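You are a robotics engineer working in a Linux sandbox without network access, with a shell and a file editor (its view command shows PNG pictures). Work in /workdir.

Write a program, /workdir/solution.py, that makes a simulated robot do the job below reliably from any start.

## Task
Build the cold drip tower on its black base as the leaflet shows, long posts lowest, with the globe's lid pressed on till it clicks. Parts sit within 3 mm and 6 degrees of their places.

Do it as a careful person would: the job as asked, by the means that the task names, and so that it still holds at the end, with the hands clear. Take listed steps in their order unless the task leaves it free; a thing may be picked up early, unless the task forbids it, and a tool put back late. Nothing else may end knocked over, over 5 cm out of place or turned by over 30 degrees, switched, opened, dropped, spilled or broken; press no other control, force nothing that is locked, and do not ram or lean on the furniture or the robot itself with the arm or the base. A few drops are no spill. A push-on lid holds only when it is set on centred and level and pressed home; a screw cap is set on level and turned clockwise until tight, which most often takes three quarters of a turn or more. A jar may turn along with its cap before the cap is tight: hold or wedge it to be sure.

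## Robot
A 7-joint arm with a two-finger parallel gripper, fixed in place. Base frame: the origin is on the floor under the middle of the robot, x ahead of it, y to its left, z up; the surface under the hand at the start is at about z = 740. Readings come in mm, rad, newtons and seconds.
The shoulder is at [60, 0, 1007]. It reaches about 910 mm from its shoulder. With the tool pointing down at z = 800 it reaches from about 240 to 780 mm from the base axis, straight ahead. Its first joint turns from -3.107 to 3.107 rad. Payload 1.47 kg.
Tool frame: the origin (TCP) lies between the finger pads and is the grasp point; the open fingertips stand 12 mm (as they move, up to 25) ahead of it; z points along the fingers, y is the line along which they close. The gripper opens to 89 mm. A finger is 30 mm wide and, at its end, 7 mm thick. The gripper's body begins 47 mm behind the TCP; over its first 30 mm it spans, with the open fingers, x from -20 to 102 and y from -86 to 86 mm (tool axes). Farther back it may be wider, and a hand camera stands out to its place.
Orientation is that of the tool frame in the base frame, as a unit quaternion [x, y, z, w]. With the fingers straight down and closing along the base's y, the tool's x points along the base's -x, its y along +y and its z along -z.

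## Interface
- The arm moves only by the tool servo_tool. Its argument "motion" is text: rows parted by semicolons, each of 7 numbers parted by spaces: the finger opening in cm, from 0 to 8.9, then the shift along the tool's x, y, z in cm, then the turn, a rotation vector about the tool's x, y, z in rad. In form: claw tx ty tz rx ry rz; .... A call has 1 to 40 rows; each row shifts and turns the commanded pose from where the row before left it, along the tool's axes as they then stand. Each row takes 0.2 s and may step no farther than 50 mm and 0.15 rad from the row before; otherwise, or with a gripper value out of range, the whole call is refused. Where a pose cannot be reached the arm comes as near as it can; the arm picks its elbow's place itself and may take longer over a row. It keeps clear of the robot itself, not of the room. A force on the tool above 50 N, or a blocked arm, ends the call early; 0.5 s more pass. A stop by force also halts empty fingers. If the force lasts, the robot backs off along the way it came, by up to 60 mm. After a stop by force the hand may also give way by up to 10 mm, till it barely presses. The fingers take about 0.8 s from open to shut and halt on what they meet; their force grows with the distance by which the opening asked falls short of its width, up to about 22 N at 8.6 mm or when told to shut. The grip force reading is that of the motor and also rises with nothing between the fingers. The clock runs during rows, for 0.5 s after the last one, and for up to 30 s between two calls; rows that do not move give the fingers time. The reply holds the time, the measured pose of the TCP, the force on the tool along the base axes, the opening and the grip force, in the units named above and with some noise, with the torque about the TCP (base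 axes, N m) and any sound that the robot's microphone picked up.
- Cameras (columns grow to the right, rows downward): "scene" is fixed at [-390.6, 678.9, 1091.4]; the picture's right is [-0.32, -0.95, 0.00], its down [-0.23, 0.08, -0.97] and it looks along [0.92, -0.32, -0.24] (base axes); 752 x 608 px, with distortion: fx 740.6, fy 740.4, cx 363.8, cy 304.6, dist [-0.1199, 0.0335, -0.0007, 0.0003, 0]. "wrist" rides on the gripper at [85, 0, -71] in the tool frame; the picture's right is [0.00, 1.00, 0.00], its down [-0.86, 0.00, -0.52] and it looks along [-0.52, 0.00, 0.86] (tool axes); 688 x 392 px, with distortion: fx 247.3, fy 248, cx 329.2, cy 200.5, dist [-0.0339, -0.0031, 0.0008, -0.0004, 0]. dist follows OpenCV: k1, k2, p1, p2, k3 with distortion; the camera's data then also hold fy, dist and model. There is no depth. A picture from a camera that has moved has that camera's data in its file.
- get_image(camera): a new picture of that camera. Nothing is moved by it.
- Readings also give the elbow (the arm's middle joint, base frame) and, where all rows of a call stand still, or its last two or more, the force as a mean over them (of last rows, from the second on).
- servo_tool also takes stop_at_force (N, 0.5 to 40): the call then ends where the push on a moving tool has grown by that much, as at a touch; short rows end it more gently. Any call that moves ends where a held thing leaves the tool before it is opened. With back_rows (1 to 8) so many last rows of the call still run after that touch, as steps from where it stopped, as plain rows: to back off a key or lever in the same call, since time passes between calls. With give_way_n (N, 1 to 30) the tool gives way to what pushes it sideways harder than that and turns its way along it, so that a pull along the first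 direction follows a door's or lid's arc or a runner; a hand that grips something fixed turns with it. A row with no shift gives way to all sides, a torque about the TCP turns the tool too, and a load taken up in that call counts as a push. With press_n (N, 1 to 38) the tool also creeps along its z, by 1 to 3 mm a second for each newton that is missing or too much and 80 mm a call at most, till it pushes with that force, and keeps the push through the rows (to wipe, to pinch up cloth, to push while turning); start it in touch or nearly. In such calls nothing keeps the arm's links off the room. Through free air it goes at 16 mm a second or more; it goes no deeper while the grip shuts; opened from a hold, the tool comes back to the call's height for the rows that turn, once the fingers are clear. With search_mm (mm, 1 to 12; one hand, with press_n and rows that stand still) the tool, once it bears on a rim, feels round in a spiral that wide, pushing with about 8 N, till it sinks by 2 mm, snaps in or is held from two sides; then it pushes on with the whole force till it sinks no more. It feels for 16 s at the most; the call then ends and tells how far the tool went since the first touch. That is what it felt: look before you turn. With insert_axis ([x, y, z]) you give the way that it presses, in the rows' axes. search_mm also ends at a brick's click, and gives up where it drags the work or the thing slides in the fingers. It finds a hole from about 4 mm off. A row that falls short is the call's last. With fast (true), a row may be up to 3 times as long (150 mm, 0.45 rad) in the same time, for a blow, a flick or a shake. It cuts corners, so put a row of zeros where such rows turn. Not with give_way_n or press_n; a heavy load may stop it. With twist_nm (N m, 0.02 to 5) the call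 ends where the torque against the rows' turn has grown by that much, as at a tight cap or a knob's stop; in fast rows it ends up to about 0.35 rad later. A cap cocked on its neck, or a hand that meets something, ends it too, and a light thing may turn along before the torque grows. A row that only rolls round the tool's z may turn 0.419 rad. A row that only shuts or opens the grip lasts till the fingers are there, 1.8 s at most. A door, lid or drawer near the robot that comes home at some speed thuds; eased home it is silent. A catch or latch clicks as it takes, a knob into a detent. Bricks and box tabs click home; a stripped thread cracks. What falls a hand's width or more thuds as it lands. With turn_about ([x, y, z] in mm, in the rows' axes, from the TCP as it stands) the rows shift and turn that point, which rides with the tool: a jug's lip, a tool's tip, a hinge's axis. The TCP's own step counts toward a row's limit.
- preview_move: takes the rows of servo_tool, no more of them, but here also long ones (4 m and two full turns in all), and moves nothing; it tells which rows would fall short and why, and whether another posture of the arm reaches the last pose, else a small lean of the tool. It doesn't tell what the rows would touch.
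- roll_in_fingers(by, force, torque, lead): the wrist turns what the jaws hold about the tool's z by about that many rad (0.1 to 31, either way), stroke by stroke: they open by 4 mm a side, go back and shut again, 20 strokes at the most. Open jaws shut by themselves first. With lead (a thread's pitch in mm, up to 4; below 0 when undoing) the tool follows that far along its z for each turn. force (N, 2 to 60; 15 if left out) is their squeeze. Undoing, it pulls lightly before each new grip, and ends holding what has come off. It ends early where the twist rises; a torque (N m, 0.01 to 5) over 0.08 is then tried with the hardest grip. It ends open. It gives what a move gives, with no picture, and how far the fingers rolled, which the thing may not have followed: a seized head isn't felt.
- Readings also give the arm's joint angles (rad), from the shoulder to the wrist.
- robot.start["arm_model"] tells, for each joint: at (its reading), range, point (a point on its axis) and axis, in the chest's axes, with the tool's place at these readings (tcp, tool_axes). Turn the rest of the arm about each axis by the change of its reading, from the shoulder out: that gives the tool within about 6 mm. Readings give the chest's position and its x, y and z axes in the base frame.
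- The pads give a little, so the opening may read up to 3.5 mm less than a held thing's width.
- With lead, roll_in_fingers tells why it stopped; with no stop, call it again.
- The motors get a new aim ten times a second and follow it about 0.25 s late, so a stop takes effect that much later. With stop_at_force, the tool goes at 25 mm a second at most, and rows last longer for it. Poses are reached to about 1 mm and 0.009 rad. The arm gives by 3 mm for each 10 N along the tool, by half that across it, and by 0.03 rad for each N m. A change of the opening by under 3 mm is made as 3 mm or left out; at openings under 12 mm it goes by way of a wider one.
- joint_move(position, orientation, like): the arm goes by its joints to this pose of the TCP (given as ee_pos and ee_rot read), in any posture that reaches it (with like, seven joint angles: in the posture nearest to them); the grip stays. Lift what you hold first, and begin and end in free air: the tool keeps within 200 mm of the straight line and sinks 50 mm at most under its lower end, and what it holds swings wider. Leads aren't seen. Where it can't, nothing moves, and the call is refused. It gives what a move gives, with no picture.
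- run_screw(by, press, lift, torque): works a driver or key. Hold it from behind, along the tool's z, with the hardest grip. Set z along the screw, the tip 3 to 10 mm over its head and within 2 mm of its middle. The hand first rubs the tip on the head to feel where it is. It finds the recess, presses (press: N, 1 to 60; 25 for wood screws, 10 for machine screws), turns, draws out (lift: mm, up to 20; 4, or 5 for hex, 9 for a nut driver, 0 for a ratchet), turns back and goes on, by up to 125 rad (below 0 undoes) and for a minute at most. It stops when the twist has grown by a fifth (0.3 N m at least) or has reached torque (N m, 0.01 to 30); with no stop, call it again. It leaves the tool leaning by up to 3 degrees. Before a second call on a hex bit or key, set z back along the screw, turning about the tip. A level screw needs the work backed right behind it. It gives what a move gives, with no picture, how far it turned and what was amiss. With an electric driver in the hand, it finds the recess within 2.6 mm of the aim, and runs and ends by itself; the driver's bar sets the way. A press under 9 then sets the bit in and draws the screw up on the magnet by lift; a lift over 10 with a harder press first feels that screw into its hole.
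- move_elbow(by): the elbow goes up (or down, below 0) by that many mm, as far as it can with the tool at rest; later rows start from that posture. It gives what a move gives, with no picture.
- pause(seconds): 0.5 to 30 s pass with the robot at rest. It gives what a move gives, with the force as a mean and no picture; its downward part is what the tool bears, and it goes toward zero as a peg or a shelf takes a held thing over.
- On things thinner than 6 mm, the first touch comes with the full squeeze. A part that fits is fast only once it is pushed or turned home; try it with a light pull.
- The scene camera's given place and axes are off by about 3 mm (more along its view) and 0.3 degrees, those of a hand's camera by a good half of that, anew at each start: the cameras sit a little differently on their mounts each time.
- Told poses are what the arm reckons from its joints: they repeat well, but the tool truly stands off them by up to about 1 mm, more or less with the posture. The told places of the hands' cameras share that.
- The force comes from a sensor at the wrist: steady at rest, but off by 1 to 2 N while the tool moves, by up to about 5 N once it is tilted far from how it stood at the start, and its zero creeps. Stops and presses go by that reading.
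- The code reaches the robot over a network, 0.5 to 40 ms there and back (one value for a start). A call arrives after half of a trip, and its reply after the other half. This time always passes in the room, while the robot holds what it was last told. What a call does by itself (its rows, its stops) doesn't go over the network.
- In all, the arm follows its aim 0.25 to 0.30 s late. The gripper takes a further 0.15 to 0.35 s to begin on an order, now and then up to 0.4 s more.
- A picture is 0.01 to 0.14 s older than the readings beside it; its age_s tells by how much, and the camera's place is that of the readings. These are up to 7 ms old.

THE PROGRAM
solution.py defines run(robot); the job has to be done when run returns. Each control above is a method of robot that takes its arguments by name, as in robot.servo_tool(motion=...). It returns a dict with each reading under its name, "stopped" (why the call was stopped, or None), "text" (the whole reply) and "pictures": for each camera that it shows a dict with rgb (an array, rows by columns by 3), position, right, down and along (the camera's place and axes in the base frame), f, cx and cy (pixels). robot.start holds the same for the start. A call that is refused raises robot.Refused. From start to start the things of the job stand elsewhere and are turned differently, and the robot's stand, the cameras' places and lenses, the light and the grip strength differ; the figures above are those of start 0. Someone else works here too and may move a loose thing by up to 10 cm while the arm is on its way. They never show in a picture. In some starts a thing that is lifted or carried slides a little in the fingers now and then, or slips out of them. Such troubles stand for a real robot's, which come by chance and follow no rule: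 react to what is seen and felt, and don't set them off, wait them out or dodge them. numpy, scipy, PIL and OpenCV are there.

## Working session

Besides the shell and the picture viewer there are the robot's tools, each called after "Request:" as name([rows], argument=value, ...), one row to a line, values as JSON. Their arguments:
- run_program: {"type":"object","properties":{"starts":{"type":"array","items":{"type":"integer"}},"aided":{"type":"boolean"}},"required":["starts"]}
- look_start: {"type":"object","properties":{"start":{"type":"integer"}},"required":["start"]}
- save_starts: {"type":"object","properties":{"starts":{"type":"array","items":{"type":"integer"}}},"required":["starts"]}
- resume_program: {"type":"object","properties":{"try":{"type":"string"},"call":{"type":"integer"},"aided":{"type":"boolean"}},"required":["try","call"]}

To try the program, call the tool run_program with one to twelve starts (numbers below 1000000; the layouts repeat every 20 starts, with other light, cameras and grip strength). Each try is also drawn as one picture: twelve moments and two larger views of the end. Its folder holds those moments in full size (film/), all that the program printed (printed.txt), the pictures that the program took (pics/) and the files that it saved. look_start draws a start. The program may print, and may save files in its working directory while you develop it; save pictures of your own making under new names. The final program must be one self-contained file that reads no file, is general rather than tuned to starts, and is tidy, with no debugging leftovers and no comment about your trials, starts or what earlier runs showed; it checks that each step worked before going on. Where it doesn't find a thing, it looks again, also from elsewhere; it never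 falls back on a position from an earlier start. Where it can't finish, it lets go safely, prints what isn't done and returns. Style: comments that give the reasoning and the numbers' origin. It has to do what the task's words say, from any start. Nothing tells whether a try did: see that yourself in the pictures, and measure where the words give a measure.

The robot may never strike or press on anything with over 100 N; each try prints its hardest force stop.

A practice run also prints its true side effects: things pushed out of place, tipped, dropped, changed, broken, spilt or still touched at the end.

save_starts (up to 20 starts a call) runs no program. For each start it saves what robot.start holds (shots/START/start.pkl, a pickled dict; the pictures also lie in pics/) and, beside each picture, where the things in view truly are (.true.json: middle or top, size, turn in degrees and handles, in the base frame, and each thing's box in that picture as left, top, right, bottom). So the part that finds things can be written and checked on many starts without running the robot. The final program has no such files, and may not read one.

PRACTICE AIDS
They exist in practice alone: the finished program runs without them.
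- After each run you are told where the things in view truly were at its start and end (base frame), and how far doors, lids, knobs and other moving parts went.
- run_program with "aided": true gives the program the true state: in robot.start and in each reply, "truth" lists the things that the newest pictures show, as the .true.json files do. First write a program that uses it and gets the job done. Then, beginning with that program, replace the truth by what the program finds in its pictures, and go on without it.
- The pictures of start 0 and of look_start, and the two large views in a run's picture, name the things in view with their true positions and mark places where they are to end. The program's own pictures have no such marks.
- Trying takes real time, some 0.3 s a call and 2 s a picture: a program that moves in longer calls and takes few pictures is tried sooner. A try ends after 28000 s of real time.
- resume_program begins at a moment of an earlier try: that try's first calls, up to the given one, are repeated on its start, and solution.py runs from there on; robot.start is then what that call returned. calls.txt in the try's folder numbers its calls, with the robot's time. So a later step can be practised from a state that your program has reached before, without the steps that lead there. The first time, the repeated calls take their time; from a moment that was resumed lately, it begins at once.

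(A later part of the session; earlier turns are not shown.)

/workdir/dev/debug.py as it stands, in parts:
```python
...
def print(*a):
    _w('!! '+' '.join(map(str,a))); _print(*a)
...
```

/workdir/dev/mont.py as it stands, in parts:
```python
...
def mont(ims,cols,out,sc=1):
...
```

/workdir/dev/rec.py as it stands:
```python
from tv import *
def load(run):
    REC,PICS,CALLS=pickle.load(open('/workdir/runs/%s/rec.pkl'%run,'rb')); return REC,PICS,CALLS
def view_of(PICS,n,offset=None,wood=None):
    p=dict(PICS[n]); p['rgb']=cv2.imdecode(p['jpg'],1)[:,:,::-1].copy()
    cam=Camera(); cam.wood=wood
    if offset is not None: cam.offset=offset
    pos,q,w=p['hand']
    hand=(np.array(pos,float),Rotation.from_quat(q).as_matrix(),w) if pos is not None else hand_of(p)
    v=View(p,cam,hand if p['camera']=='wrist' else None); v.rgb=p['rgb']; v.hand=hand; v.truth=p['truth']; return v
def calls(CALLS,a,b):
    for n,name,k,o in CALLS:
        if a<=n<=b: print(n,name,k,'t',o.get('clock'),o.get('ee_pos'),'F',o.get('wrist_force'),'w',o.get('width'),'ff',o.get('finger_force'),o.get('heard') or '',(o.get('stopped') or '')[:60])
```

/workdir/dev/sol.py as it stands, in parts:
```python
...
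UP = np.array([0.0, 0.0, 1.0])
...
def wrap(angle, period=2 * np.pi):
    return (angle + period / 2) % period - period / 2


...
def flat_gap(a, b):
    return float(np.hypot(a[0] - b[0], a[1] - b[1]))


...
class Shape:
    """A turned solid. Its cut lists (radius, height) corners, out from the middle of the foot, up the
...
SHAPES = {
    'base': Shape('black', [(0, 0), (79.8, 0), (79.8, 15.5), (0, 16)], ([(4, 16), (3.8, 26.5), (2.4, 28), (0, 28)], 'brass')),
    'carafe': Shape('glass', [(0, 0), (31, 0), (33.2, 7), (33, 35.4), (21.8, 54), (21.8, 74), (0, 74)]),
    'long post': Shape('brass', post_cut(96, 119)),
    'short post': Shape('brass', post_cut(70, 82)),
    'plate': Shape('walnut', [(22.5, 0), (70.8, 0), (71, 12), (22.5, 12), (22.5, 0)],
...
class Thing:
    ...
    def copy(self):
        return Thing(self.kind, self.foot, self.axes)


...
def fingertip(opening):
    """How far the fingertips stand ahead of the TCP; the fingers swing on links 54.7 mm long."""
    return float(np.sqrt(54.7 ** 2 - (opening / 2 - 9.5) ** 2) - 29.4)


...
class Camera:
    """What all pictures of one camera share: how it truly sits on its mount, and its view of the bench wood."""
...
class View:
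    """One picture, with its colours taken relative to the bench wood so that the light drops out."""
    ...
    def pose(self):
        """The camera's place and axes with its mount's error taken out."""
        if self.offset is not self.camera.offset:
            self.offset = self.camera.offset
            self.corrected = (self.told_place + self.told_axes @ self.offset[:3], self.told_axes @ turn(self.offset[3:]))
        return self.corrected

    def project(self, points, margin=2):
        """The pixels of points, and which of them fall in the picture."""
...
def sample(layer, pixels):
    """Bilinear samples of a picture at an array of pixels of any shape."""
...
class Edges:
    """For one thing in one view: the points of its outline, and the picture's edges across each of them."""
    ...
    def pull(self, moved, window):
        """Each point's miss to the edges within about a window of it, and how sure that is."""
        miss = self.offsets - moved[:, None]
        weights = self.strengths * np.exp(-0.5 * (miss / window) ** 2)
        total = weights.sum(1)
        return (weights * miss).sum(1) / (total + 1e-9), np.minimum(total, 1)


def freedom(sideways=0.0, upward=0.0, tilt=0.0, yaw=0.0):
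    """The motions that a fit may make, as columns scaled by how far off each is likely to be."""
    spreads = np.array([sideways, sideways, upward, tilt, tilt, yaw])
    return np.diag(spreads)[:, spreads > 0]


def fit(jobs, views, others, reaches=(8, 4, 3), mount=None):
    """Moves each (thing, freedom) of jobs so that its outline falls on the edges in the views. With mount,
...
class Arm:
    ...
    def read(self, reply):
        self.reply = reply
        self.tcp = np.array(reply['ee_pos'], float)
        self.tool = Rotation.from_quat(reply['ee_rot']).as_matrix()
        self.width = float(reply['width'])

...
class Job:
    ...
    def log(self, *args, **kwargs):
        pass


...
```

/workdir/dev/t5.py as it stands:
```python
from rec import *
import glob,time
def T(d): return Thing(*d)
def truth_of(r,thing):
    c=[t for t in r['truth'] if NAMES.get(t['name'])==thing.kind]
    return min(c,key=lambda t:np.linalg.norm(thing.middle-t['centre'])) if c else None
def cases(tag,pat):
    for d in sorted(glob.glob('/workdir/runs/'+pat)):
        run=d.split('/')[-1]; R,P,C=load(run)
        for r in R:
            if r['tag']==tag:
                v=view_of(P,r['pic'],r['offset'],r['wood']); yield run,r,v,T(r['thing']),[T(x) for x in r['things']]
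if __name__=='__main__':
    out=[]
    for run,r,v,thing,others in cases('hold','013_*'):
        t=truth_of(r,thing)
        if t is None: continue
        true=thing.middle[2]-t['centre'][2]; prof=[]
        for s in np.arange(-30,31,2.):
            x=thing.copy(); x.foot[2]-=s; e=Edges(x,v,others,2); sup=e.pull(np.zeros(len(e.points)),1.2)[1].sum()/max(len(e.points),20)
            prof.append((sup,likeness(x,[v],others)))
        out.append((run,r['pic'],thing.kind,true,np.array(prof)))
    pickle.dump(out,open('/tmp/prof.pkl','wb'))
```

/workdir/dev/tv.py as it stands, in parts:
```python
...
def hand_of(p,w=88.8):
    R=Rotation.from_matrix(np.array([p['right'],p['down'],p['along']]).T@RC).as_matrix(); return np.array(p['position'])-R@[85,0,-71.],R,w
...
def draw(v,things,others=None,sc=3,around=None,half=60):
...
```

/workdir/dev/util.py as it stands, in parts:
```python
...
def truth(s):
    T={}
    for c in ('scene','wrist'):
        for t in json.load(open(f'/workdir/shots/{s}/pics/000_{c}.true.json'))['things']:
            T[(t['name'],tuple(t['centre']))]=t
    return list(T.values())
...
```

```bash
cd /workdir/dev; python3 - <<'E'
import pickle,numpy as np
np.set_printoptions(precision=2,suppress=True,linewidth=200)
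out=pickle.load(open('/tmp/prof.pkl','rb')); S=np.arange(-30,31,2.)
from collections import defaultdict
D=defaultdict(list)
for run,n,k,true,p in out:
    q=np.sqrt(p[:,0]*p[:,1])[15:]
    if k=='globe' or abs(true)>2.5: print(run,n,k,round(true,1),q)
    else: D[k].append((q[0],q[3:].max()/q[0]))
for k in D: a=np.array(D[k]); print(k,a.min(0),a.max(0))
E
grep -h "hold globe" ../runs/013_*/log.txt | cut -c1-150
```

```text
013_start1 248 globe -0.2 [0.49 0.44 0.42 0.45 0.44 0.43 0.42 0.39 0.36 0.33 0.3  0.28 0.26 0.26 0.26 0.23]
013_start1 250 globe -0.1 [0.5  0.41 0.37 0.35 0.37 0.36 0.34 0.3  0.25 0.23 0.21 0.21 0.22 0.24 0.23 0.22]
013_start10 237 globe 0.1 [0.55 0.5  0.47 0.48 0.49 0.48 0.45 0.4  0.37 0.33 0.31 0.28 0.26 0.24 0.24 0.25]
013_start10 239 globe 0.3 [0.5  0.41 0.34 0.35 0.35 0.36 0.36 0.34 0.31 0.29 0.27 0.27 0.28 0.27 0.25 0.27]
013_start15 71 long post 3.2 [0.6  0.66 0.64 0.61 0.59 0.57 0.56 0.55 0.55 0.55 0.54 0.52 0.51 0.52 0.52 0.52]
013_start15 199 short post 17.1 [0.41 0.43 0.44 0.47 0.49 0.52 0.55 0.58 0.64 0.65 0.59 0.56 0.54 0.52 0.51 0.5 ]
013_start15 201 short post 16.9 [0.46 0.47 0.49 0.5  0.52 0.54 0.56 0.58 0.63 0.6  0.58 0.56 0.55 0.54 0.54 0.53]
013_start15 210 short post 14.7 [0.47 0.49 0.51 0.52 0.55 0.57 0.6  0.63 0.58 0.56 0.55 0.54 0.54 0.53 0.52 0.52]
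013_start15 219 short post 13.9 [0.48 0.49 0.52 0.54 0.56 0.58 0.62 0.61 0.59 0.58 0.57 0.55 0.55 0.55 0.54 0.54]
013_start15 228 short post 13.5 [0.45 0.47 0.48 0.5  0.53 0.54 0.58 0.54 0.52 0.52 0.51 0.49 0.5  0.5  0.49 0.48]
013_start15 234 short post 13.1 [0.47 0.48 0.5  0.52 0.53 0.58 0.58 0.55 0.54 0.53 0.52 0.52 0.52 0.52 0.51 0.49]
013_start16 263 globe -0.7 [0.39 0.42 0.42 0.43 0.42 0.41 0.4  0.4  0.42 0.41 0.4  0.38 0.37 0.35 0.34 0.33]
013_start16 265 globe 0.8 [0.39 0.39 0.39 0.36 0.34 0.32 0.31 0.32 0.34 0.33 0.31 0.31 0.31 0.32 0.33 0.34]
013_start2 50 long post 3.0 [0.5  0.56 0.53 0.51 0.5  0.47 0.46 0.46 0.46 0.46 0.45 0.44 0.43 0.42 0.41 0.43]
013_start2 82 long post 25.3 [0.38 0.39 0.4  0.41 0.42 0.44 0.45 0.46 0.47 0.48 0.5  0.51 0.53 0.57 0.59 0.56]
013_start2 84 long post 25.7 [0.33 0.34 0.35 0.37 0.38 0.39 0.4  0.41 0.42 0.43 0.44 0.45 0.48 0.49 0.49 0.49]
013_start2 87 long post 25.0 [0.35 0.36 0.38 0.38 0.4  0.41 0.43 0.43 0.44 0.45 0.46 0.48 0.49 0.51 0.52 0.51]
013_start2 90 long post 24.3 [0.34 0.36 0.36 0.38 0.39 0.41 0.42 0.43 0.43 0.45 0.46 0.47 0.5  0.51 0.51 0.5 ]
013_start2 97 long post 8.3 [0.37 0.38 0.39 0.41 0.43 0.42 0.41 0.39 0.38 0.36 0.35 0.35 0.35 0.35 0.34 0.33]
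013_start2 106 long post 8.1 [0.45 0.47 0.49 0.5  0.53 0.52 0.5  0.49 0.48 0.47 0.47 0.46 0.44 0.44 0.45 0.44]
013_start3 217 short post 15.9 [0.44 0.46 0.48 0.5  0.52 0.55 0.58 0.63 0.68 0.64 0.61 0.58 0.57 0.56 0.55 0.54]
013_start3 219 short post 15.8 [0.44 0.46 0.47 0.49 0.52 0.52 0.53 0.54 0.56 0.52 0.5  0.48 0.47 0.48 0.48 0.47]
013_start3 225 short post 14.2 [0.43 0.45 0.46 0.46 0.48 0.48 0.49 0.53 0.5  0.47 0.46 0.44 0.45 0.45 0.44 0.44]
013_start3 234 short post 13.8 [0.43 0.45 0.46 0.47 0.48 0.48 0.5  0.52 0.48 0.46 0.46 0.44 0.44 0.44 0.43 0.43]
013_start3 242 short post 13.5 [0.45 0.47 0.49 0.5  0.51 0.52 0.56 0.53 0.52 0.49 0.47 0.46 0.47 0.46 0.45 0.45]
013_start5 249 globe 0.1 [0.57 0.5  0.45 0.43 0.43 0.43 0.4  0.35 0.32 0.3  0.27 0.26 0.25 0.24 0.22 0.22]
013_start5 251 globe -0.2 [0.46 0.39 0.35 0.35 0.36 0.36 0.36 0.33 0.3  0.3  0.28 0.29 0.3  0.26 0.22 0.2 ]
013_start5 260 globe -0.4 [0.46 0.42 0.39 0.38 0.35 0.35 0.35 0.33 0.32 0.3  0.29 0.29 0.32 0.28 0.25 0.22]
013_start5 269 globe -0.0 [0.44 0.4  0.38 0.4  0.39 0.39 0.37 0.35 0.32 0.31 0.31 0.3  0.31 0.24 0.22 0.22]
013_start5 276 globe -0.8 [0.44 0.38 0.32 0.33 0.36 0.4  0.41 0.37 0.35 0.32 0.31 0.32 0.33 0.28 0.25 0.25]
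013_start5 283 globe -0.6 [0.44 0.41 0.35 0.35 0.36 0.38 0.41 0.41 0.39 0.37 0.35 0.32 0.32 0.31 0.25 0.24]
013_start6 108 plate 5.2 [0.36 0.4  0.6  0.34 0.26 0.26 0.25 0.25 0.22 0.2  0.18 0.16 0.15 0.15 0.15 0.15]
013_start6 114 plate 4.0 [0.36 0.48 0.53 0.3  0.26 0.24 0.25 0.24 0.21 0.21 0.18 0.17 0.16 0.16 0.16 0.15]
013_start6 123 plate 4.3 [0.35 0.46 0.56 0.33 0.27 0.25 0.25 0.25 0.22 0.2  0.18 0.17 0.16 0.16 0.16 0.15]
013_start6 132 plate 4.6 [0.35 0.45 0.47 0.31 0.24 0.23 0.22 0.21 0.2  0.19 0.17 0.17 0.15 0.14 0.15 0.14]
013_start6 141 plate 4.5 [0.35 0.49 0.45 0.27 0.24 0.24 0.23 0.22 0.19 0.17 0.16 0.15 0.14 0.14 0.14 0.14]
013_start7 239 globe -0.0 [0.41 0.39 0.37 0.36 0.36 0.38 0.4  0.42 0.42 0.41 0.39 0.37 0.34 0.33 0.3  0.28]
013_start7 241 globe -0.6 [0.49 0.41 0.39 0.35 0.32 0.32 0.33 0.34 0.33 0.33 0.31 0.29 0.26 0.23 0.21 0.21]
carafe [0.36 0.75] [0.51 0.98]
long post [0.41 0.83] [0.72 0.98]
plate [0.26 0.46] [0.57 0.69]
cylinder [0.38 0.52] [0.51 0.79]
disc [0.27 0.58] [0.54 0.95]
spreader [0.49 0.49] [0.66 0.65]
short post [0.37 0.71] [0.67 0.96]
lid [0.5  0.41] [0.62 0.75]
rod [0.35 0.57] [0.59 0.81]
  248 hold globe support 0.38 moved [ 3.8  0.  -1.2] swung 2.45 ERR[-1.5 -0.6 -0.2] tilt 0/0 TRIAL ERR[0.1 0.2 1. ] tilt 2/0
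  250 hold globe support 0.36 moved [ 1.7 -0.   0. ] swung 1.47 ERR[-1.1 -1.2 -0.1] tilt 0/0 TRIAL ERR[-0.8 -0.8 -0.1] tilt 2/0
  237 hold globe support 0.40 moved [1.2 0.  0.2] swung 1.52 ERR[-0.6 -0.4  0.1] tilt 0/0 TRIAL ERR[-0.6 -0.4 -0.1] tilt 2/0
  239 hold globe support 0.35 moved [ 0.7 -0.   0.3] swung 1.01 ERR[-0.8 -0.9  0.3] tilt 0/0 TRIAL ERR[-0.9 -1.  -0.1] tilt 1/0
  263 hold globe support 0.24 moved [0.  0.  2.1] swung 1.61 ERR[-1.2 -1.3 -0.7] tilt 0/1 TRIAL ERR[-1.4 -1.3 -2.5] tilt 2/1
  265 hold globe support 0.25 moved [ 3.2 -0.   1.9] swung 2.73 ERR[-0.7 -1.1  0.8] tilt 0/1 TRIAL ERR[ 0.6 -0.5  0.8] tilt 3/1
  249 hold globe support 0.44 moved [ 1.9  0.  -0.7] swung 1.62 ERR[-1.7 -0.5  0.1] tilt 0/1 TRIAL ERR[-1.2 -0.3  0.8] tilt 2/1
  251 hold globe support 0.29 moved [ 1.2  0.  -1.2] swung 1.30 ERR[-1.8  0.6 -0.2] tilt 0/1 TRIAL ERR[-1.7  0.6  1. ] tilt 1/1
  260 hold globe support 0.29 moved [ 2.7  0.  -1.1] swung 1.46 ERR[-4.   0.2 -0.4] tilt 0/3 TRIAL ERR[-2.5  0.1  0.6] tilt 1/3
  269 hold globe support 0.28 moved [ 4.5 -0.  -1.5] swung 2.57 ERR[-5.2  0.3 -0. ] tilt 0/4 TRIAL ERR[-2.8  0.2  1.4] tilt 2/4
  276 hold globe support 0.31 moved [ 7.5 -0.  -1.7] swung 4.30 ERR[-5.4  0.8 -0.8] tilt 0/5 TRIAL ERR[-1.4  0.6  0.8] tilt 4/5
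  283 hold globe support 0.29 moved [ 8.6 -0.  -1.9] swung 4.80 ERR[-6.4  0.2 -0.6] tilt 0/6 TRIAL ERR[-1.8  0.   1.1] tilt 5/6
  239 hold globe support 0.34 moved [ 2.5 -0.   0.8] swung 2.49 ERR[-1. -2. -0.] tilt 0/0 TRIAL ERR[-0.5 -1.7 -0.1] tilt 2/0
  241 hold globe support 0.33 moved [-0.9  0.  -1.3] swung -1.21 ERR[-0.5 -1.5 -0.6] tilt 0/0 TRIAL ERR[-0.7 -1.7  0.4] tilt 1/0
```

```bash
cd /workdir/dev; python3 - <<'E'
from t5 import *
ims=[]
for pat in('013_start16','013_start7','013_start10'):
  for run,r,v,thing,others in cases('hold',pat):
    if thing.kind=='globe':
        a=draw(v,[thing],others,sc=3,around=thing.middle+20*UP,half=95); b=draw(v,[],others,sc=3,around=thing.middle+20*UP,half=95)
        if len(ims)<6 and (r['pic'] in(263,265,239) and run!='013_start10'): ims+=[a,b]
mont([ims[i] for i in(0,2,4,1,3,5)],3,'/tmp/v/a.png')
E
```

```text
(no output)
```

View /tmp/v/a.png

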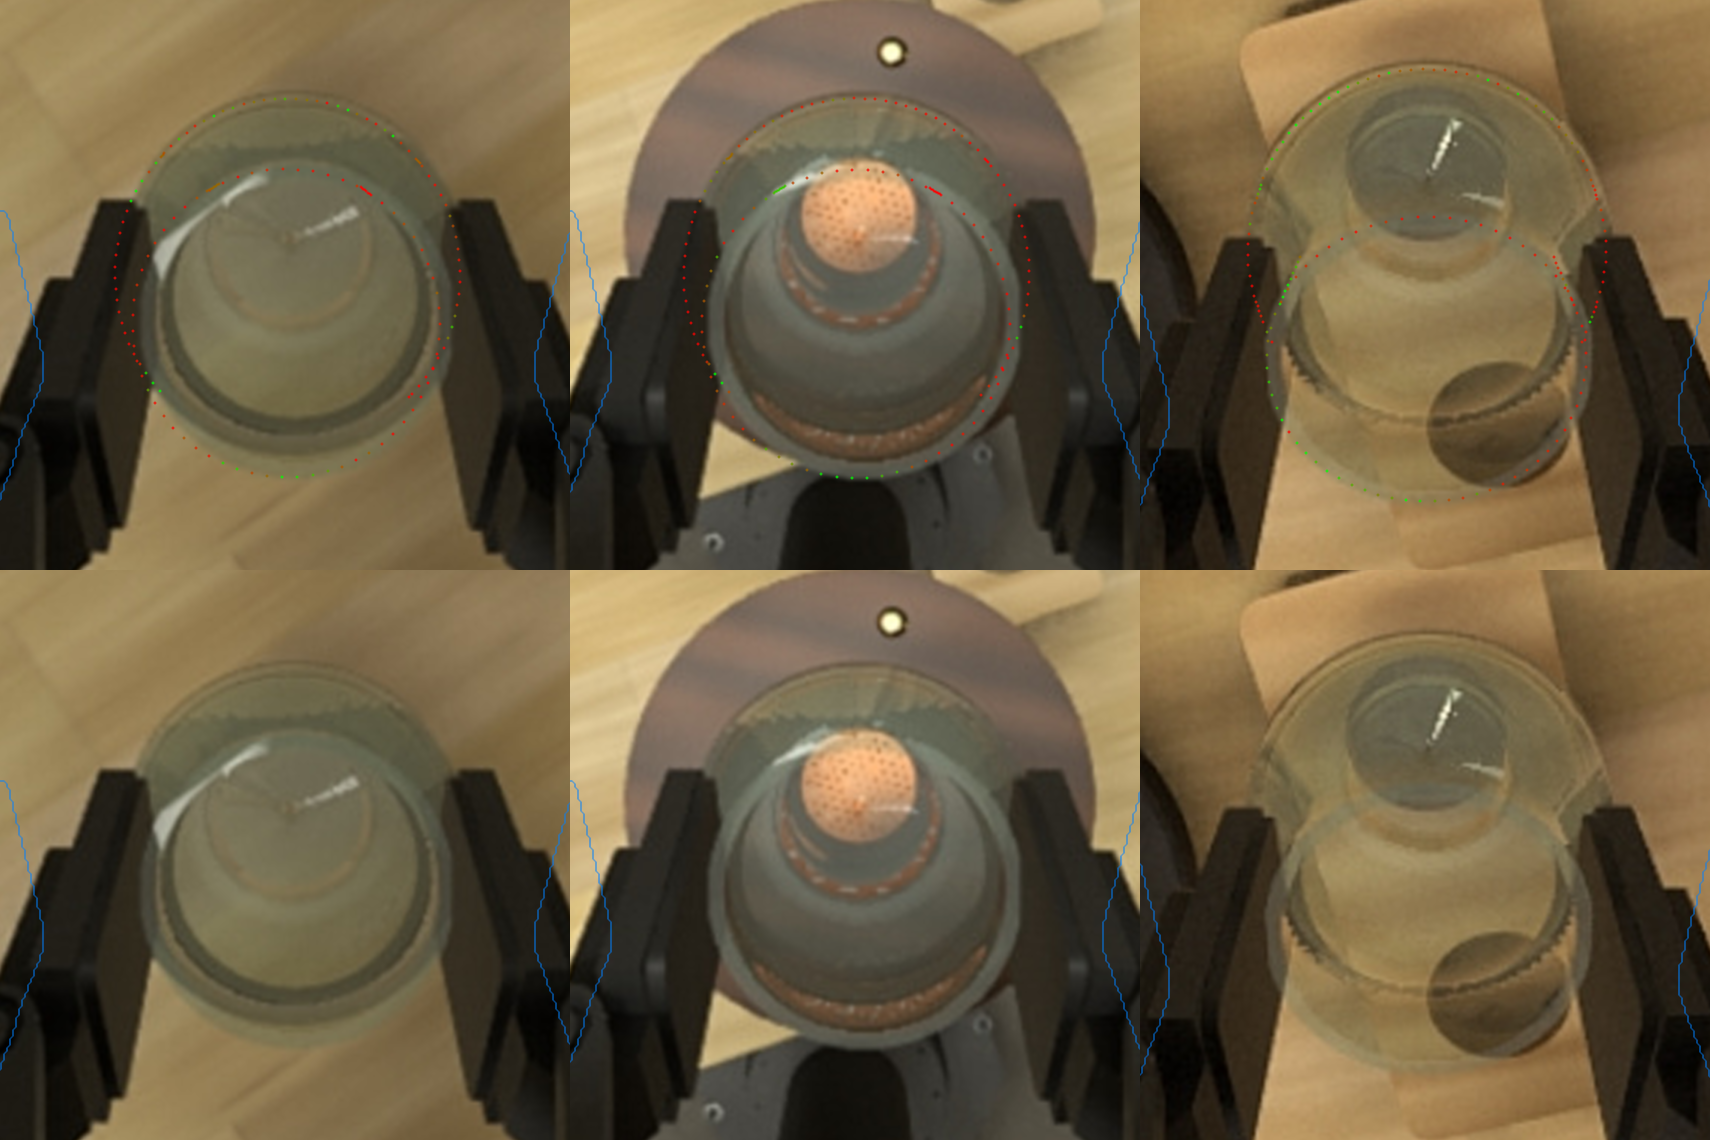

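```bash
cd /workdir/dev; python3 - <<'E'
s=open('rec.py').read()
s=s.replace("def view_of(PICS,n,offset=None,wood=None):","def view_of(PICS,n,offset=None,wood=None,hand=None):").replace("    pos,q,w=p['hand']\n    hand=(np.array(pos,float),Rotation.from_quat(q).as_matrix(),w) if pos is not None else hand_of(p)\n","    hand=hand or hand_of(p)\n")
open('rec.py','w').write(s)
s=open('t5.py').read().replace("r['offset'],r['wood'])","r['offset'],r['wood'],r['hand'])"); open('t5.py','w').write(s)
E
cat > t6.py <<'E'
from t5 import *
def finger_shift(views):
    step=0.25; ys=np.arange(-70,70+step/2,step); tot=0
    for v in views:
        tcp,tool,w=v.hand
        pts=np.stack(np.broadcast_arrays(15.,ys,fingertip(w)-np.arange(3,30,2.)[:,None]),-1)
        light=sample(v.mixes,v.project(tcp+pts@tool.T)[0])[...,2]
        tot=tot+light
    g=np.diff(tot,axis=1); c=-signal.fftconvolve(g,g,axes=1).sum(0); mid=(len(c)-1)//2
    i=mid-40+np.argmax(c[mid-40:mid+41]); return (i-mid)*step/2
for d in sorted(glob.glob('/workdir/runs/013_*')):
    run=d.split('/')[-1]; R,P,C=load(run); r0=R[0]
    V=[view_of(P,n,r0['offset'],r0['wood']) for n in sorted(P)[:11]]
    E=[];h=None;S=[]
    for r in R:
        th=T(r['thing']); t=truth_of(r,th)
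        if t is None: continue
        e=th.middle+(6*UP if th.kind=='base' else 0)-t['centre']
        if r['tag']=='hold': h=e
        if r['tag']=='tower' and h is not None: E.append((e-h)@r['hand'][1])
    E=np.array(E)
    H=[finger_shift([view_of(P,r['pic'],r['offset'],r['wood'],r['hand'])]) for r in R if r['tag']=='seen'][:12:2]
    print(run,'fingers %.2f'%finger_shift(V),[float(finger_shift([v])) for v in V[:4]],'seen',np.array(H),'tower-hold',np.median(E,0)[:2],'cam',r0['offset'][:3])
E
python3 t6.py
```

```text
013_start1 fingers 0.38 [0.375, 0.375, 0.375, 0.375] seen [-0.25 -0.12  0.   -0.12  0.5  -0.12] tower-hold [ 0.76 -0.33] cam [ 0.08  0.16 -0.8 ]
013_start10 fingers 0.25 [0.25, 0.25, 0.25, 0.25] seen [0.12 0.88 0.38 0.75 1.   0.5 ] tower-hold [1.2  0.43] cam [-0.31  2.17 -0.61]
013_start15 fingers 0.25 [0.25, 0.25, 0.25, 0.25] seen [ 0.25 -0.25 -0.5  -0.25 -0.25 -0.5 ] tower-hold [ 0.77 -0.49] cam [-0.06  2.17 -3.13]
013_start16 fingers 0.50 [0.625, 0.5, 0.625, 0.5] seen [1.25 0.75 0.88 1.12 0.5  1.25] tower-hold [0.15 1.19] cam [-0.2   1.23 -1.79]
013_start2 fingers 0.50 [0.5, 0.5, 0.5, 0.5] seen [0.75 1.12 1.   0.75] tower-hold [0.24 0.79] cam [0.29 0.67 1.74]
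013_start3 fingers 0.62 [0.5, 0.625, 0.625, 0.625] seen [1.   0.25 0.25 0.25 1.   0.88] tower-hold [0.73 0.14] cam [ 0.6   2.09 -2.27]
013_start4 fingers 0.00 [0.0, 0.0, 0.0, 0.0] seen [-0.75  0.62  0.75  0.    0.62] tower-hold [1.41 0.55] cam [-0.17  1.41 -5.8 ]
013_start5 fingers 0.75 [0.75, 0.625, 0.75, 0.75] seen [0.88 0.25 0.38 0.38 0.   0.88] tower-hold [1.4  0.15] cam [1.09 1.85 1.2 ]
013_start6 fingers 0.38 [0.375, 0.375, 0.375, 4.625] seen [0.38 0.88 0.88 1.12 1.25] tower-hold [0.38 0.2 ] cam [ 0.37  1.33 -0.02]
013_start7 fingers 0.50 [0.5, 0.375, 0.375, 0.5] seen [ 0.88  0.25  0.38  0.5  -0.25  0.5 ] tower-hold [0.68 0.45] cam [0.45 0.69 2.06]
013_start8 fingers -0.12 [-0.125, -0.125, -0.25, -0.125] seen [-1.   -0.25 -0.25 -0.38  0.   -0.88] tower-hold [ 1.58 -0.65] cam [-0.62 -0.17 -0.5 ]
013_start9 fingers 0.38 [0.5, 0.5, 0.5, 0.375] seen [0.75 0.62 0.75 0.62 0.75 0.5 ] tower-hold [1.16 0.79] cam [-0.27 -0.56  1.61]
```

```bash
cd /workdir/dev; cat > t7.py <<'E'
from t5 import *
from collections import defaultdict
D=defaultdict(list)
for d in sorted(glob.glob('/workdir/runs/%s_*'%sys.argv[1])):
    run=d.split('/')[-1]; R,P,C=load(run); prev=None
    for r in R:
        th=T(r['thing']); t=truth_of(r,th)
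        if t is None or t['tilt']>3: continue
        e=(th.middle+(6*UP if th.kind=='base' else 0)-t['centre'])
        if abs(e).max()>6: continue
        tag=r['tag']+('2' if prev==r['tag'] else ''); prev=r['tag']
        if tag=='tower': D[(tag,th.kind,round(th.foot[2]),r['held'][0])].append(e@r['hand'][1])
        else: D[(tag,th.kind)].append(e@r['hand'][1])
for k in sorted(D,key=str): print(k,len(D[k]),np.mean(D[k],0)[:2],np.std(D[k],0)[:2])
E
python3 t7.py 013
```

```text
('hold', 'carafe') 12 [-1.51 -0.04] [0.8  0.43]
('hold', 'cylinder') 9 [-1.15  0.33] [0.7  0.42]
('hold', 'disc') 7 [-1.71  0.15] [1.3  0.28]
('hold', 'globe') 6 [-1.9   0.34] [1.01 0.58]
('hold', 'lid') 4 [-0.49  0.23] [1.09 0.34]
('hold', 'long post') 35 [-1.46  0.04] [0.74 0.4 ]
('hold', 'plate') 21 [ 0.04 -0.04] [0.52 0.42]
('hold', 'rod') 4 [-1.12  1.35] [0.63 0.43]
('hold', 'short post') 20 [-1.45  0.26] [1.03 0.39]
('hold', 'spreader') 7 [-0.78  0.04] [0.76 0.33]
('hold2', 'carafe') 12 [-1.44  0.14] [0.72 0.43]
('hold2', 'cylinder') 9 [-1.04  0.26] [0.83 0.5 ]
('hold2', 'disc') 7 [-1.66 -0.15] [1.08 0.34]
('hold2', 'globe') 5 [-1.33  0.19] [0.46 0.47]
('hold2', 'lid') 4 [-0.3  -0.06] [0.49 0.35]
('hold2', 'long post') 35 [-1.39  0.26] [0.8  0.37]
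('hold2', 'plate') 16 [-0.06  0.04] [0.5  0.41]
('hold2', 'rod') 4 [-0.9   1.08] [0.17 0.84]
('hold2', 'short post') 18 [-1.61  0.07] [0.83 0.49]
('hold2', 'spreader') 7 [-0.98  0.16] [0.58 0.46]
('placed', 'carafe') 12 [-1.28  0.32] [0.68 0.45]
('placed', 'cylinder') 9 [-0.54  0.31] [1.   0.63]
('placed', 'disc') 7 [-0.92  0.31] [1.51 0.7 ]
('placed', 'globe') 4 [-1.24 -0.5 ] [0.46 1.21]
('placed', 'lid') 4 [-0.47  0.44] [0.58 0.49]
('placed', 'long post') 35 [-0.08  0.22] [1.28 0.5 ]
('placed', 'plate') 15 [-0.08  0.09] [0.83 0.47]
('placed', 'rod') 4 [-0.43  0.83] [0.92 0.26]
('placed', 'short post') 18 [-0.77  0.3 ] [1.1 0.6]
('placed', 'spreader') 7 [-0.8   0.29] [0.55 0.43]
('seen', 'carafe') 12 [-0.77  0.19] [0.86 0.75]
('seen', 'cylinder') 9 [-0.72  0.52] [1.04 0.78]
('seen', 'disc') 8 [-1.07  0.48] [1.04 0.91]
('seen', 'globe') 5 [-1.18  0.53] [0.79 0.99]
('seen', 'lid') 4 [-0.68  0.44] [0.66 0.49]
('seen', 'long post') 36 [-0.89  0.6 ] [0.8  0.66]
('seen', 'plate') 16 [-0.65  0.8 ] [0.88 0.64]
('seen', 'rod') 4 [-0.42  1.31] [0.67 0.65]
('seen', 'short post') 20 [-1.21  0.28] [0.85 0.69]
('seen', 'spreader') 7 [-0.96  0.51] [0.78 0.74]
('seen2', 'carafe') 12 [-1.3   0.26] [0.75 0.7 ]
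('seen2', 'cylinder') 9 [-1.01  0.69] [0.99 0.76]
('seen2', 'disc') 16 [-0.93  0.22] [0.91 0.73]
('seen2', 'globe') 5 [-1.61  0.47] [0.57 1.01]
('seen2', 'lid') 4 [-0.78  0.59] [0.51 0.58]
('seen2', 'long post') 36 [-1.42  0.63] [0.8  0.65]
('seen2', 'plate') 16 [-0.7   1.07] [0.87 0.56]
('seen2', 'rod') 4 [-0.6   1.42] [0.66 0.74]
('seen2', 'short post') 20 [-1.61  0.45] [0.84 0.65]
('seen2', 'spreader') 7 [-0.72  0.62] [0.78 0.62]
('tower', 'base', 740, 'carafe') 12 [0.26 0.38] [0.69 0.8 ]
('tower', 'base', 740, 'long post') 36 [0.01 0.43] [0.83 0.73]
('tower', 'base', 740, 'plate') 16 [-0.1   0.26] [0.97 0.64]
('tower', 'plate', 852, 'cylinder') 9 [-0.55  0.65] [0.86 0.82]
('tower', 'plate', 852, 'disc') 7 [-0.76  0.34] [0.89 0.8 ]
('tower', 'plate', 852, 'plate') 5 [-0.5   0.45] [0.9  1.25]
('tower', 'plate', 852, 'short post') 22 [-0.61  0.34] [0.97 0.89]
('tower', 'plate', 852, 'spreader') 7 [-0.53  0.44] [1.03 0.94]
('tower', 'plate', 934, 'globe') 6 [-0.47  0.94] [0.42 1.05]
('tower', 'plate', 934, 'lid') 4 [-0.11  0.86] [0.46 0.86]
('tower', 'plate', 934, 'rod') 4 [-0.36  0.65] [0.83 1.23]
('tower2', 'base') 4 [0.68 1.16] [0.15 0.04]
('tower2', 'plate') 10 [-0.86 -0.3 ] [0.72 0.53]
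```

```bash
cd /workdir/dev; cat > t8.py <<'E'
from t5 import *
from collections import defaultdict
D=defaultdict(list)
for d in sorted(glob.glob('/workdir/runs/013_*')):
    run=d.split('/')[-1]; R,P,C=load(run)
    for r in R:
        th=T(r['thing']); t=truth_of(r,th)
        if t is None or r['tag'] not in('tower','seen') or th.kind not in sys.argv[1:]: continue
        v=view_of(P,r['pic'],r['offset']-np.array([0,1.1,0,0,0,0]),r['wood'],r['hand'])
        th.foot[:2]=t['centre'][:2]
        others=[x for x in map(T,r['things']) if flat_gap(x.foot,th.foot)>5 or abs(x.foot[2]-th.foot[2])>3]+([T(r['held'])] if r['held'] else [])
        e=Edges(th,v,others,5); miss,sure=e.pull(np.zeros(len(e.points)),2.5); miss,sure=e.pull(miss,1.0)[0]+miss,e.pull(miss,1.0)[1]
        loc=(e.points-th.foot); rad=np.hypot(loc[:,0],loc[:,1]); eye=v.pose()[0]-th.foot
        ang=np.degrees(abs(wrap(np.arctan2(loc[:,1],loc[:,0])-np.arctan2(eye[1],eye[0]))))
        outw=np.einsum('ij,ij->i',e.across[:,:2],loc[:,:2]/rad[:,None])
        for a,z,q,m,s,p,o in zip(ang,loc[:,2],rad,miss,sure,e.pixel,outw):
            if s>0.3: D[(r['tag'],th.kind,round(z),round(q) if abs(q-56)>6 else 56,int(a//45))].append(m*p)
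for k in sorted(D):
    if len(D[k])>40 and k[3]!=56: print(k,len(D[k]),'%.2f %.2f'%(np.median(D[k]),np.std(D[k])))
E
python3 t8.py base plate
```

```text
('seen', 'plate', 0, 71, 0) 1156 -0.31 0.76
('seen', 'plate', 12, 22, 0) 199 -0.01 0.80
('seen', 'plate', 12, 22, 1) 167 -0.07 0.95
('seen', 'plate', 12, 23, 0) 193 -0.03 0.82
('seen', 'plate', 12, 23, 1) 148 0.13 0.86
('seen', 'plate', 12, 71, 0) 163 -0.06 0.89
('seen', 'plate', 12, 71, 1) 1526 0.08 0.91
('seen', 'plate', 12, 71, 2) 1615 0.27 0.74
('seen', 'plate', 12, 71, 3) 731 0.06 0.60
('tower', 'base', 0, 80, 0) 1064 0.18 0.77
('tower', 'base', 0, 80, 1) 81 0.27 0.77
('tower', 'base', 2, 80, 0) 75 0.26 0.71
('tower', 'base', 6, 80, 0) 55 0.32 0.76
('tower', 'base', 10, 80, 0) 56 0.31 0.75
('tower', 'base', 14, 80, 0) 75 0.28 0.68
('tower', 'base', 15, 80, 0) 386 0.74 0.78
('tower', 'base', 15, 80, 1) 824 0.16 0.80
('tower', 'base', 15, 80, 2) 211 -0.63 0.65
('tower', 'base', 15, 80, 3) 323 -1.80 0.63
('tower', 'base', 16, 80, 0) 685 0.15 0.70
('tower', 'base', 16, 80, 1) 1340 -0.05 0.84
('tower', 'base', 16, 80, 2) 972 -0.74 0.83
('tower', 'base', 16, 80, 3) 867 -1.27 0.76
('tower', 'plate', 0, 71, 0) 1182 0.46 0.87
('tower', 'plate', 0, 71, 1) 74 0.10 0.88
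('tower', 'plate', 2, 71, 0) 65 0.57 0.95
('tower', 'plate', 4, 71, 0) 48 0.41 0.91
('tower', 'plate', 8, 71, 0) 48 0.34 0.89
('tower', 'plate', 10, 71, 0) 60 0.53 0.88
('tower', 'plate', 12, 22, 0) 136 -0.58 0.90
('tower', 'plate', 12, 22, 1) 95 -0.55 1.14
('tower', 'plate', 12, 23, 0) 161 -0.34 1.16
('tower', 'plate', 12, 23, 1) 59 -0.17 1.35
('tower', 'plate', 12, 71, 0) 964 0.12 0.82
('tower', 'plate', 12, 71, 1) 2470 0.10 0.91
('tower', 'plate', 12, 71, 2) 1954 -0.18 0.84
('tower', 'plate', 12, 71, 3) 1277 -0.17 0.80
```

```bash
cd /workdir/dev; cat > t9.py <<'E'
from t5 import *
import sol
def calib(cut,pc=None):
    SHAPES['base']=Shape('black',cut,([(4,16),(3.8,26.5),(2.4,28),(0,28)],'brass')); O=[];S=[]
    for run,(R,P) in DATA.items():
        cam=Camera(); cam.wood=R[0]['wood']; V=[]
        for n in sorted(P)[:11]:
            p=dict(P[n]); p['rgb']=cv2.imdecode(p['jpg'],1)[:,:,::-1].copy(); V.append(View(p,cam,hand_of(p)))
        fl=[T(x) for x in R[0]['things'] if x[0] in('base','plate')]
        s=fit([(t,freedom(3,0,0,.05)) for t in fl],V,fl,(5,3,3),freedom(1.2,2.5,.003,.003)); O.append(cam.offset*[1,1,1,57,57,57]); S.append(s[-1])
    print(cut,np.mean(O,0),np.std(O,0),'%.3f'%np.mean(S))
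DATA={d.split('/')[-1]:load(d.split('/')[-1])[:2] for d in sorted(glob.glob('/workdir/runs/013_*'))}
for cut in ([(0,0),(79.8,0),(79.8,15.5),(0,16)],[(0,0),(79.8,0),(79.8,13.5),(0,16)],[(0,0),(80,0),(80,13.5),(77.5,16),(0,16)],[(0,0),(80,0),(80,12),(0,16)]): calib(cut)
E
python3 t9.py; python3 - <<'E'
from t5 import *
ims=[]
for run,r,v,thing,others in cases('tower','013_start[14]'):
    if r['held'][0]=='carafe': ims.append(draw(v,[],others,sc=4,around=thing.middle,half=110))
mont(ims,2,'/tmp/v/a.png')
E
```

```text
[(0, 0), (79.8, 0), (79.8, 15.5), (0, 16)] [ 0.1   1.07 -0.67 -0.03  0.08 -0.03] [0.45 0.9  2.21 0.09 0.12 0.12] 0.714
[(0, 0), (79.8, 0), (79.8, 13.5), (0, 16)] [ 0.25  0.26 -0.06 -0.11  0.06 -0.03] [0.44 0.88 2.19 0.1  0.12 0.12] 0.715
[(0, 0), (80, 0), (80, 13.5), (77.5, 16), (0, 16)] [ 0.19  0.33 -0.31 -0.1   0.07 -0.03] [0.44 0.89 2.21 0.1  0.12 0.12] 0.807
[(0, 0), (80, 0), (80, 12), (0, 16)] [ 0.31 -0.25  0.13 -0.15  0.05 -0.04] [0.43 0.87 2.19 0.1  0.12 0.12] 0.691
```

View /tmp/v/a.png

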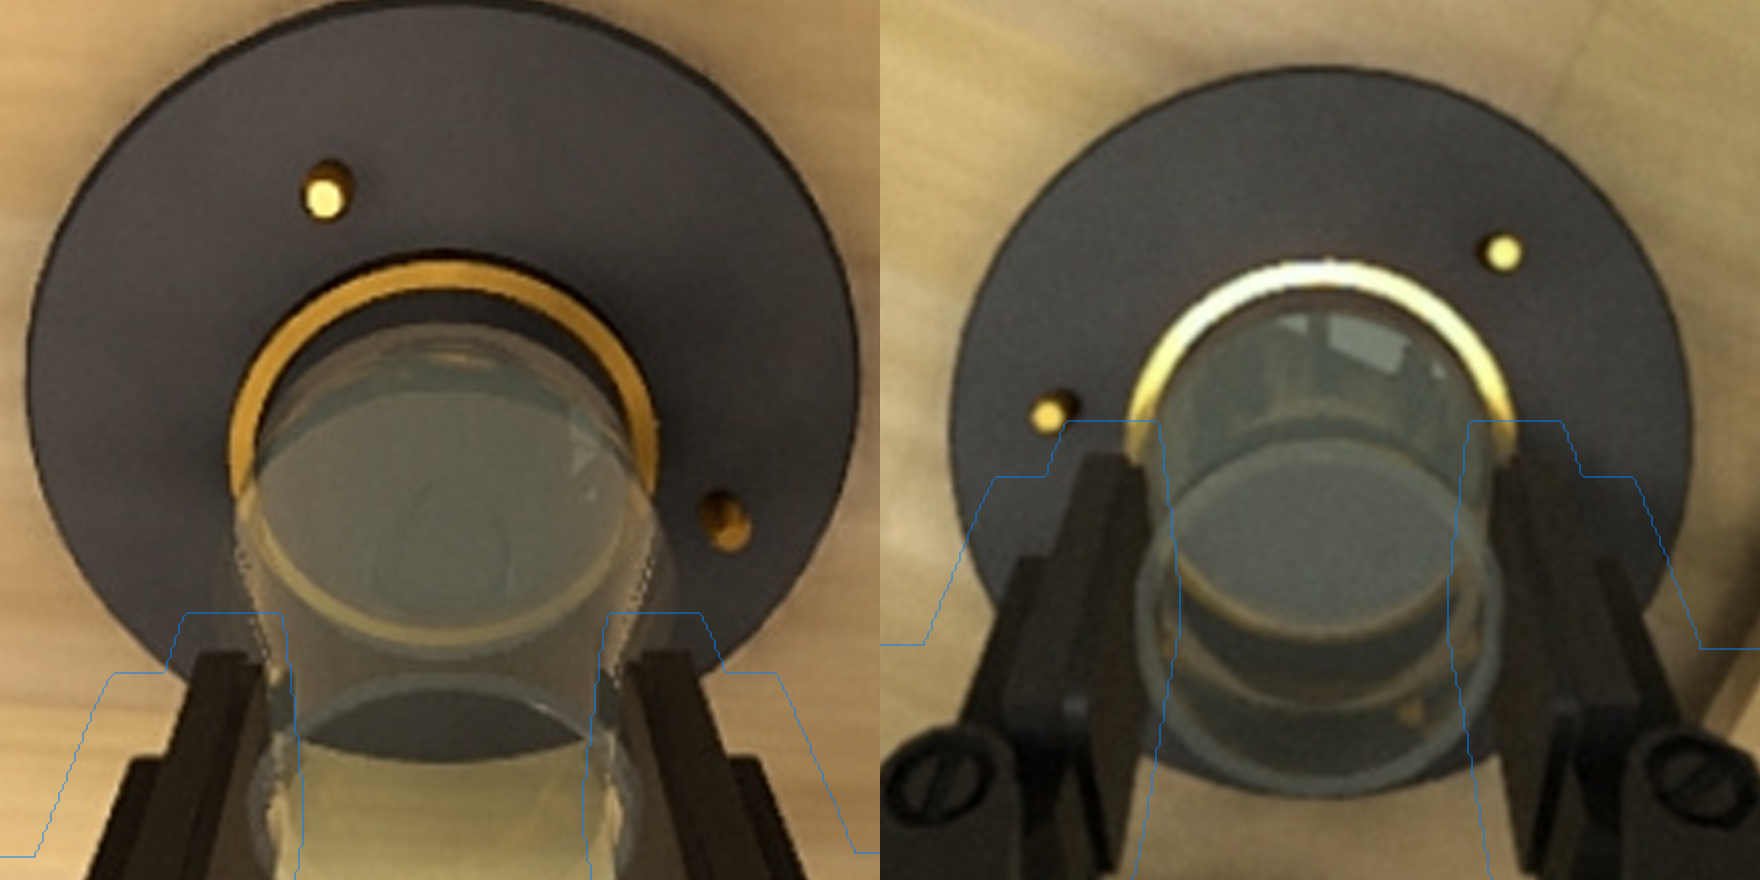

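```bash
cd /workdir/dev; cat > t6.py <<'E'
from t5 import *
def finger_shift(v):
    step=0.25; ys=np.arange(-60,60+step/2,step)
    tcp,tool,w=v.hand
    pts=np.stack(np.broadcast_arrays(15.,ys,fingertip(w)-np.arange(3,36,2.)[:,None]),-1)
    light=np.log(np.maximum(sample(v.mixes,v.project(tcp+pts@tool.T)[0])[...,2],0.1))
    g=np.diff(light,axis=1)*(abs(ys[1:])>w/2-4)*(abs(ys[1:])<w/2+18); c=-signal.fftconvolve(g,g,axes=1).sum(0); mid=(len(c)-1)//2
    i=mid-24+np.argmax(c[mid-24:mid+25]); return (i-mid)*step/2
A=[]
for d in sorted(glob.glob('/workdir/runs/013_*')):
    run=d.split('/')[-1]; R,P,C=load(run); h=None; E=[]
    for r in R:
        th=T(r['thing']); t=truth_of(r,th)
        if t is None: continue
        e=th.middle+(6*UP if th.kind=='base' else 0)-t['centre']
        if r['tag']=='hold': h=e
        if r['tag']=='tower' and h is not None: E.append((((e-h)@r['hand'][1])[1],finger_shift(view_of(P,r['pic'],r['offset'],r['wood'],r['hand']))))
    E=np.array(E); A.append(np.c_[E,np.full(len(E),np.median(E[:,1]))]); print(run,'%.2f'%np.mean(E[:,0]),E[:,1])
A=np.concatenate(A); print(np.sqrt((A[:,0]**2).mean()),np.sqrt(((A[:,0]-A[:,1])**2).mean()),np.sqrt(((A[:,0]-A[:,2])**2).mean()))
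E
python3 t6.py
```

```text
013_start1 -0.48 [-0.38 -0.5  -0.62 -0.25 -0.38 -0.38 -0.25 -0.25 -0.5   0.12  0.5  -0.25 -0.12 -0.25  0.  ]
013_start10 0.55 [0.75 0.62 0.88 0.62 0.38 0.5  0.38 0.25 0.75 0.   0.75 0.75 0.5  0.75 0.25]
013_start15 -0.52 [ 0.    0.    0.    0.12 -0.62  0.12 -0.12 -0.25 -0.5   0.    0.12 -0.12 -0.12  0.  ]
013_start16 1.14 [1.25 1.12 1.12 1.25 0.38 1.25 1.38 1.5  1.12 1.25 0.88 1.   1.12 0.88 1.25 1.12 1.25]
013_start2 0.59 [1.   0.62 0.88 1.   1.   1.12 1.12 0.62]
013_start3 0.24 [0.75 0.5  0.62 0.5  0.75 0.62 0.62 0.62 0.62 0.5  0.88 0.   0.38 0.25 0.25]
013_start4 0.49 [ 0.25 -0.12  0.25 -0.5   0.12]
013_start5 0.23 [0.62 0.25 0.5  0.62 0.5  0.5  0.62 0.62 1.   0.5  0.5  0.62 0.62 0.5  0.5  0.75 0.88]
013_start6 0.21 [0.75 0.88 0.75 0.75 0.5  0.38 0.25 1.   0.38]
013_start7 0.52 [0.5  0.75 0.5  0.38 0.12 0.88 0.38 0.5  0.12 0.5  1.   0.25 0.5  0.5  0.75]
013_start8 -0.62 [-0.62 -0.75 -0.88 -1.   -1.25 -0.75]
013_start9 0.77 [0.62 0.75 0.75 0.75 0.88 0.38]
0.8259112216690748 0.6243439395596482 0.6574516050587285
```

```bash
cd /workdir/dev; cat util.py | head -30; python3 - <<'E'
import util,numpy as np
for n in range(20):
    T=util.truth(n); seen={}
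    for t in T: seen.setdefault(t['name'],t)
    r=lambda k:round(float(np.hypot(seen[k]['centre'][0]-60,seen[k]['centre'][1]))) if k in seen else None
    print(n,'base r',r('tower base'),{k.split()[-1]:(r(k),t['tilt'],t['foot_top_z'][0]) if t['tilt']>3 or t['foot_top_z'][0]>741 else r(k) for k,t in seen.items() if 'post' not in k and 'base' not in k and 'plate' not in k})
E
```

```text
import numpy as np, cv2, json, pickle, glob, os
from scipy.spatial.transform import Rotation as Rot
class Cam:
    def __init__(s,p):
        s.rgb=p.get('rgb'); s.pos=np.array(p['position'],float)
        R=np.array([p['right'],p['down'],p['along']],float)
        u,_,vt=np.linalg.svd(R); s.R=u@vt
        s.K=np.array([[p['f'],0,p['cx']],[0,p.get('fy',p['f']),p['cy']],[0,0,1.]])
        s.dist=np.array(p.get('dist',[0]*5),float)
    def project(s,P):
        P=np.asarray(P,float); q=(P-s.pos)@s.R.T
        x=q[...,0]/q[...,2]; y=q[...,1]/q[...,2]
        k1,k2,p1,p2,k3=s.dist; r2=x*x+y*y; g=1+r2*(k1+r2*(k2+r2*k3))
        xd=x*g+2*p1*x*y+p2*(r2+2*x*x); yd=y*g+p1*(r2+2*y*y)+2*p2*x*y
        return np.stack([s.K[0,0]*xd+s.K[0,2],s.K[1,1]*yd+s.K[1,2]],-1)
    def ray(s,uv):
        uv=np.asarray(uv,float); sh=uv.shape[:-1]
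        n=cv2.undistortPointsIter(uv.reshape(-1,1,2),s.K,s.dist,None,None,(3,30,1e-9)).reshape(-1,2)
        d=np.c_[n,np.ones(len(n))]@s.R
        d/=np.linalg.norm(d,axis=1,keepdims=True)
        return d.reshape(sh+(3,))
    def onz(s,uv,z):
        d=s.ray(uv); t=(z-s.pos[2])/d[...,2]
        return s.pos+d*t[...,None]
def load(png):
    p=json.load(open(png[:-4]+'.json')); p['rgb']=cv2.imread(png)[:,:,::-1].copy(); return Cam(p)
def tri(cams,uvs):
    A=np.zeros((3,3)); b=np.zeros(3)
    for c,uv in zip(cams,uvs):
        d=c.ray(np.array(uv,float)); M=np.eye(3)-np.outer(d,d); A+=M; b+=M@c.pos
0 base r 550 {'carafe': 732, 'cylinder': 341, 'disc': 618, 'spreader': 712, 'globe': 634, 'rod': (654, 1, 746.0), 'lid': 512}
1 base r 455 {'carafe': 618, 'cylinder': 643, 'disc': 482, 'spreader': 684, 'globe': (596, 0, 753.0), 'rod': (624, 1, 746.0), 'lid': 434}
2 base r 595 {'carafe': 779, 'cylinder': 513, 'disc': 409, 'spreader': 651, 'globe': 619, 'rod': (694, 1, 746.0), 'lid': 450}
3 base r 405 {'carafe': 737, 'cylinder': 578, 'disc': 446, 'spreader': 531, 'globe': (597, 59, 716.0), 'rod': (687, 1, 746.0), 'lid': 708}
4 base r 528 {'carafe': 771, 'cylinder': (576, 0, 746.0), 'disc': 804, 'spreader': 411, 'globe': 681, 'rod': (722, 1, 746.0), 'lid': 470}
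5 base r 505 {'carafe': 414, 'cylinder': 442, 'disc': 358, 'spreader': 673, 'globe': 533, 'rod': (535, 1, 746.0), 'lid': 310}
6 base r 466 {'carafe': 588, 'cylinder': 607, 'disc': 539, 'spreader': 732, 'globe': 333, 'rod': (605, 1, 746.0), 'lid': 316}
7 base r 657 {'carafe': 635, 'cylinder': 484, 'disc': 785, 'spreader': 487, 'globe': (707, 0, 753.0), 'rod': (734, 1, 746.0), 'lid': 532}
8 base r 463 {'carafe': 423, 'cylinder': 518, 'disc': 423, 'spreader': 529, 'globe': 654, 'rod': (596, 1, 746.0), 'lid': 680}
9 base r 589 {'carafe': 450, 'cylinder': 634, 'disc': 709, 'spreader': 328, 'globe': (597, 0, 753.0), 'rod': (624, 1, 746.0), 'lid': 456}
10 base r 559 {'carafe': 658, 'cylinder': 383, 'disc': 421, 'spreader': 491, 'globe': (596, 0, 753.0), 'rod': (624, 1, 746.0), 'lid': 401}
11 base r 462 {'carafe': 549, 'cylinder': 705, 'disc': 657, 'spreader': 655, 'globe': (659, 0, 752.0), 'rod': (665, 1, 746.0), 'lid': 384}
12 base r 473 {'carafe': 502, 'cylinder': 746, 'disc': 592, 'spreader': 572, 'globe': (575, 28, 727.0), 'rod': (694, 1, 746.0), 'lid': 502}
13 base r 508 {'carafe': 512, 'cylinder': (750, 70, 722.0), 'disc': 553, 'spreader': 640, 'globe': 316, 'rod': (722, 1, 746.0), 'lid': 647}
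14 base r 469 {'carafe': 632, 'cylinder': 773, 'disc': 341, 'spreader': 533, 'globe': (612, 0, 753.0), 'rod': (654, 1, 746.0), 'lid': 460}
15 base r 412 {'carafe': 503, 'cylinder': 256, 'disc': 309, 'spreader': 648, 'globe': 573, 'rod': (535, 1, 746.0), 'lid': 628}
16 base r 469 {'carafe': 673, 'cylinder': 611, 'disc': 663, 'spreader': 516, 'globe': 792, 'rod': (725, 1, 746.0), 'lid': 763}
17 base r 609 {'carafe': 774, 'cylinder': 425, 'disc': 575, 'spreader': 683, 'globe': (783, 59, 709.0), 'rod': (725, 1, 746.0), 'lid': 498}
18 base r 589 {'carafe': 700, 'cylinder': 863, 'disc': 657, 'spreader': 626, 'globe': (706, 0, 753.0), 'rod': (795, 1, 746.0), 'lid': 436}
19 base r 398 {'carafe': 553, 'cylinder': 609, 'disc': 506, 'spreader': 521, 'globe': 781, 'rod': (722, 1, 746.0), 'lid': 633}
```

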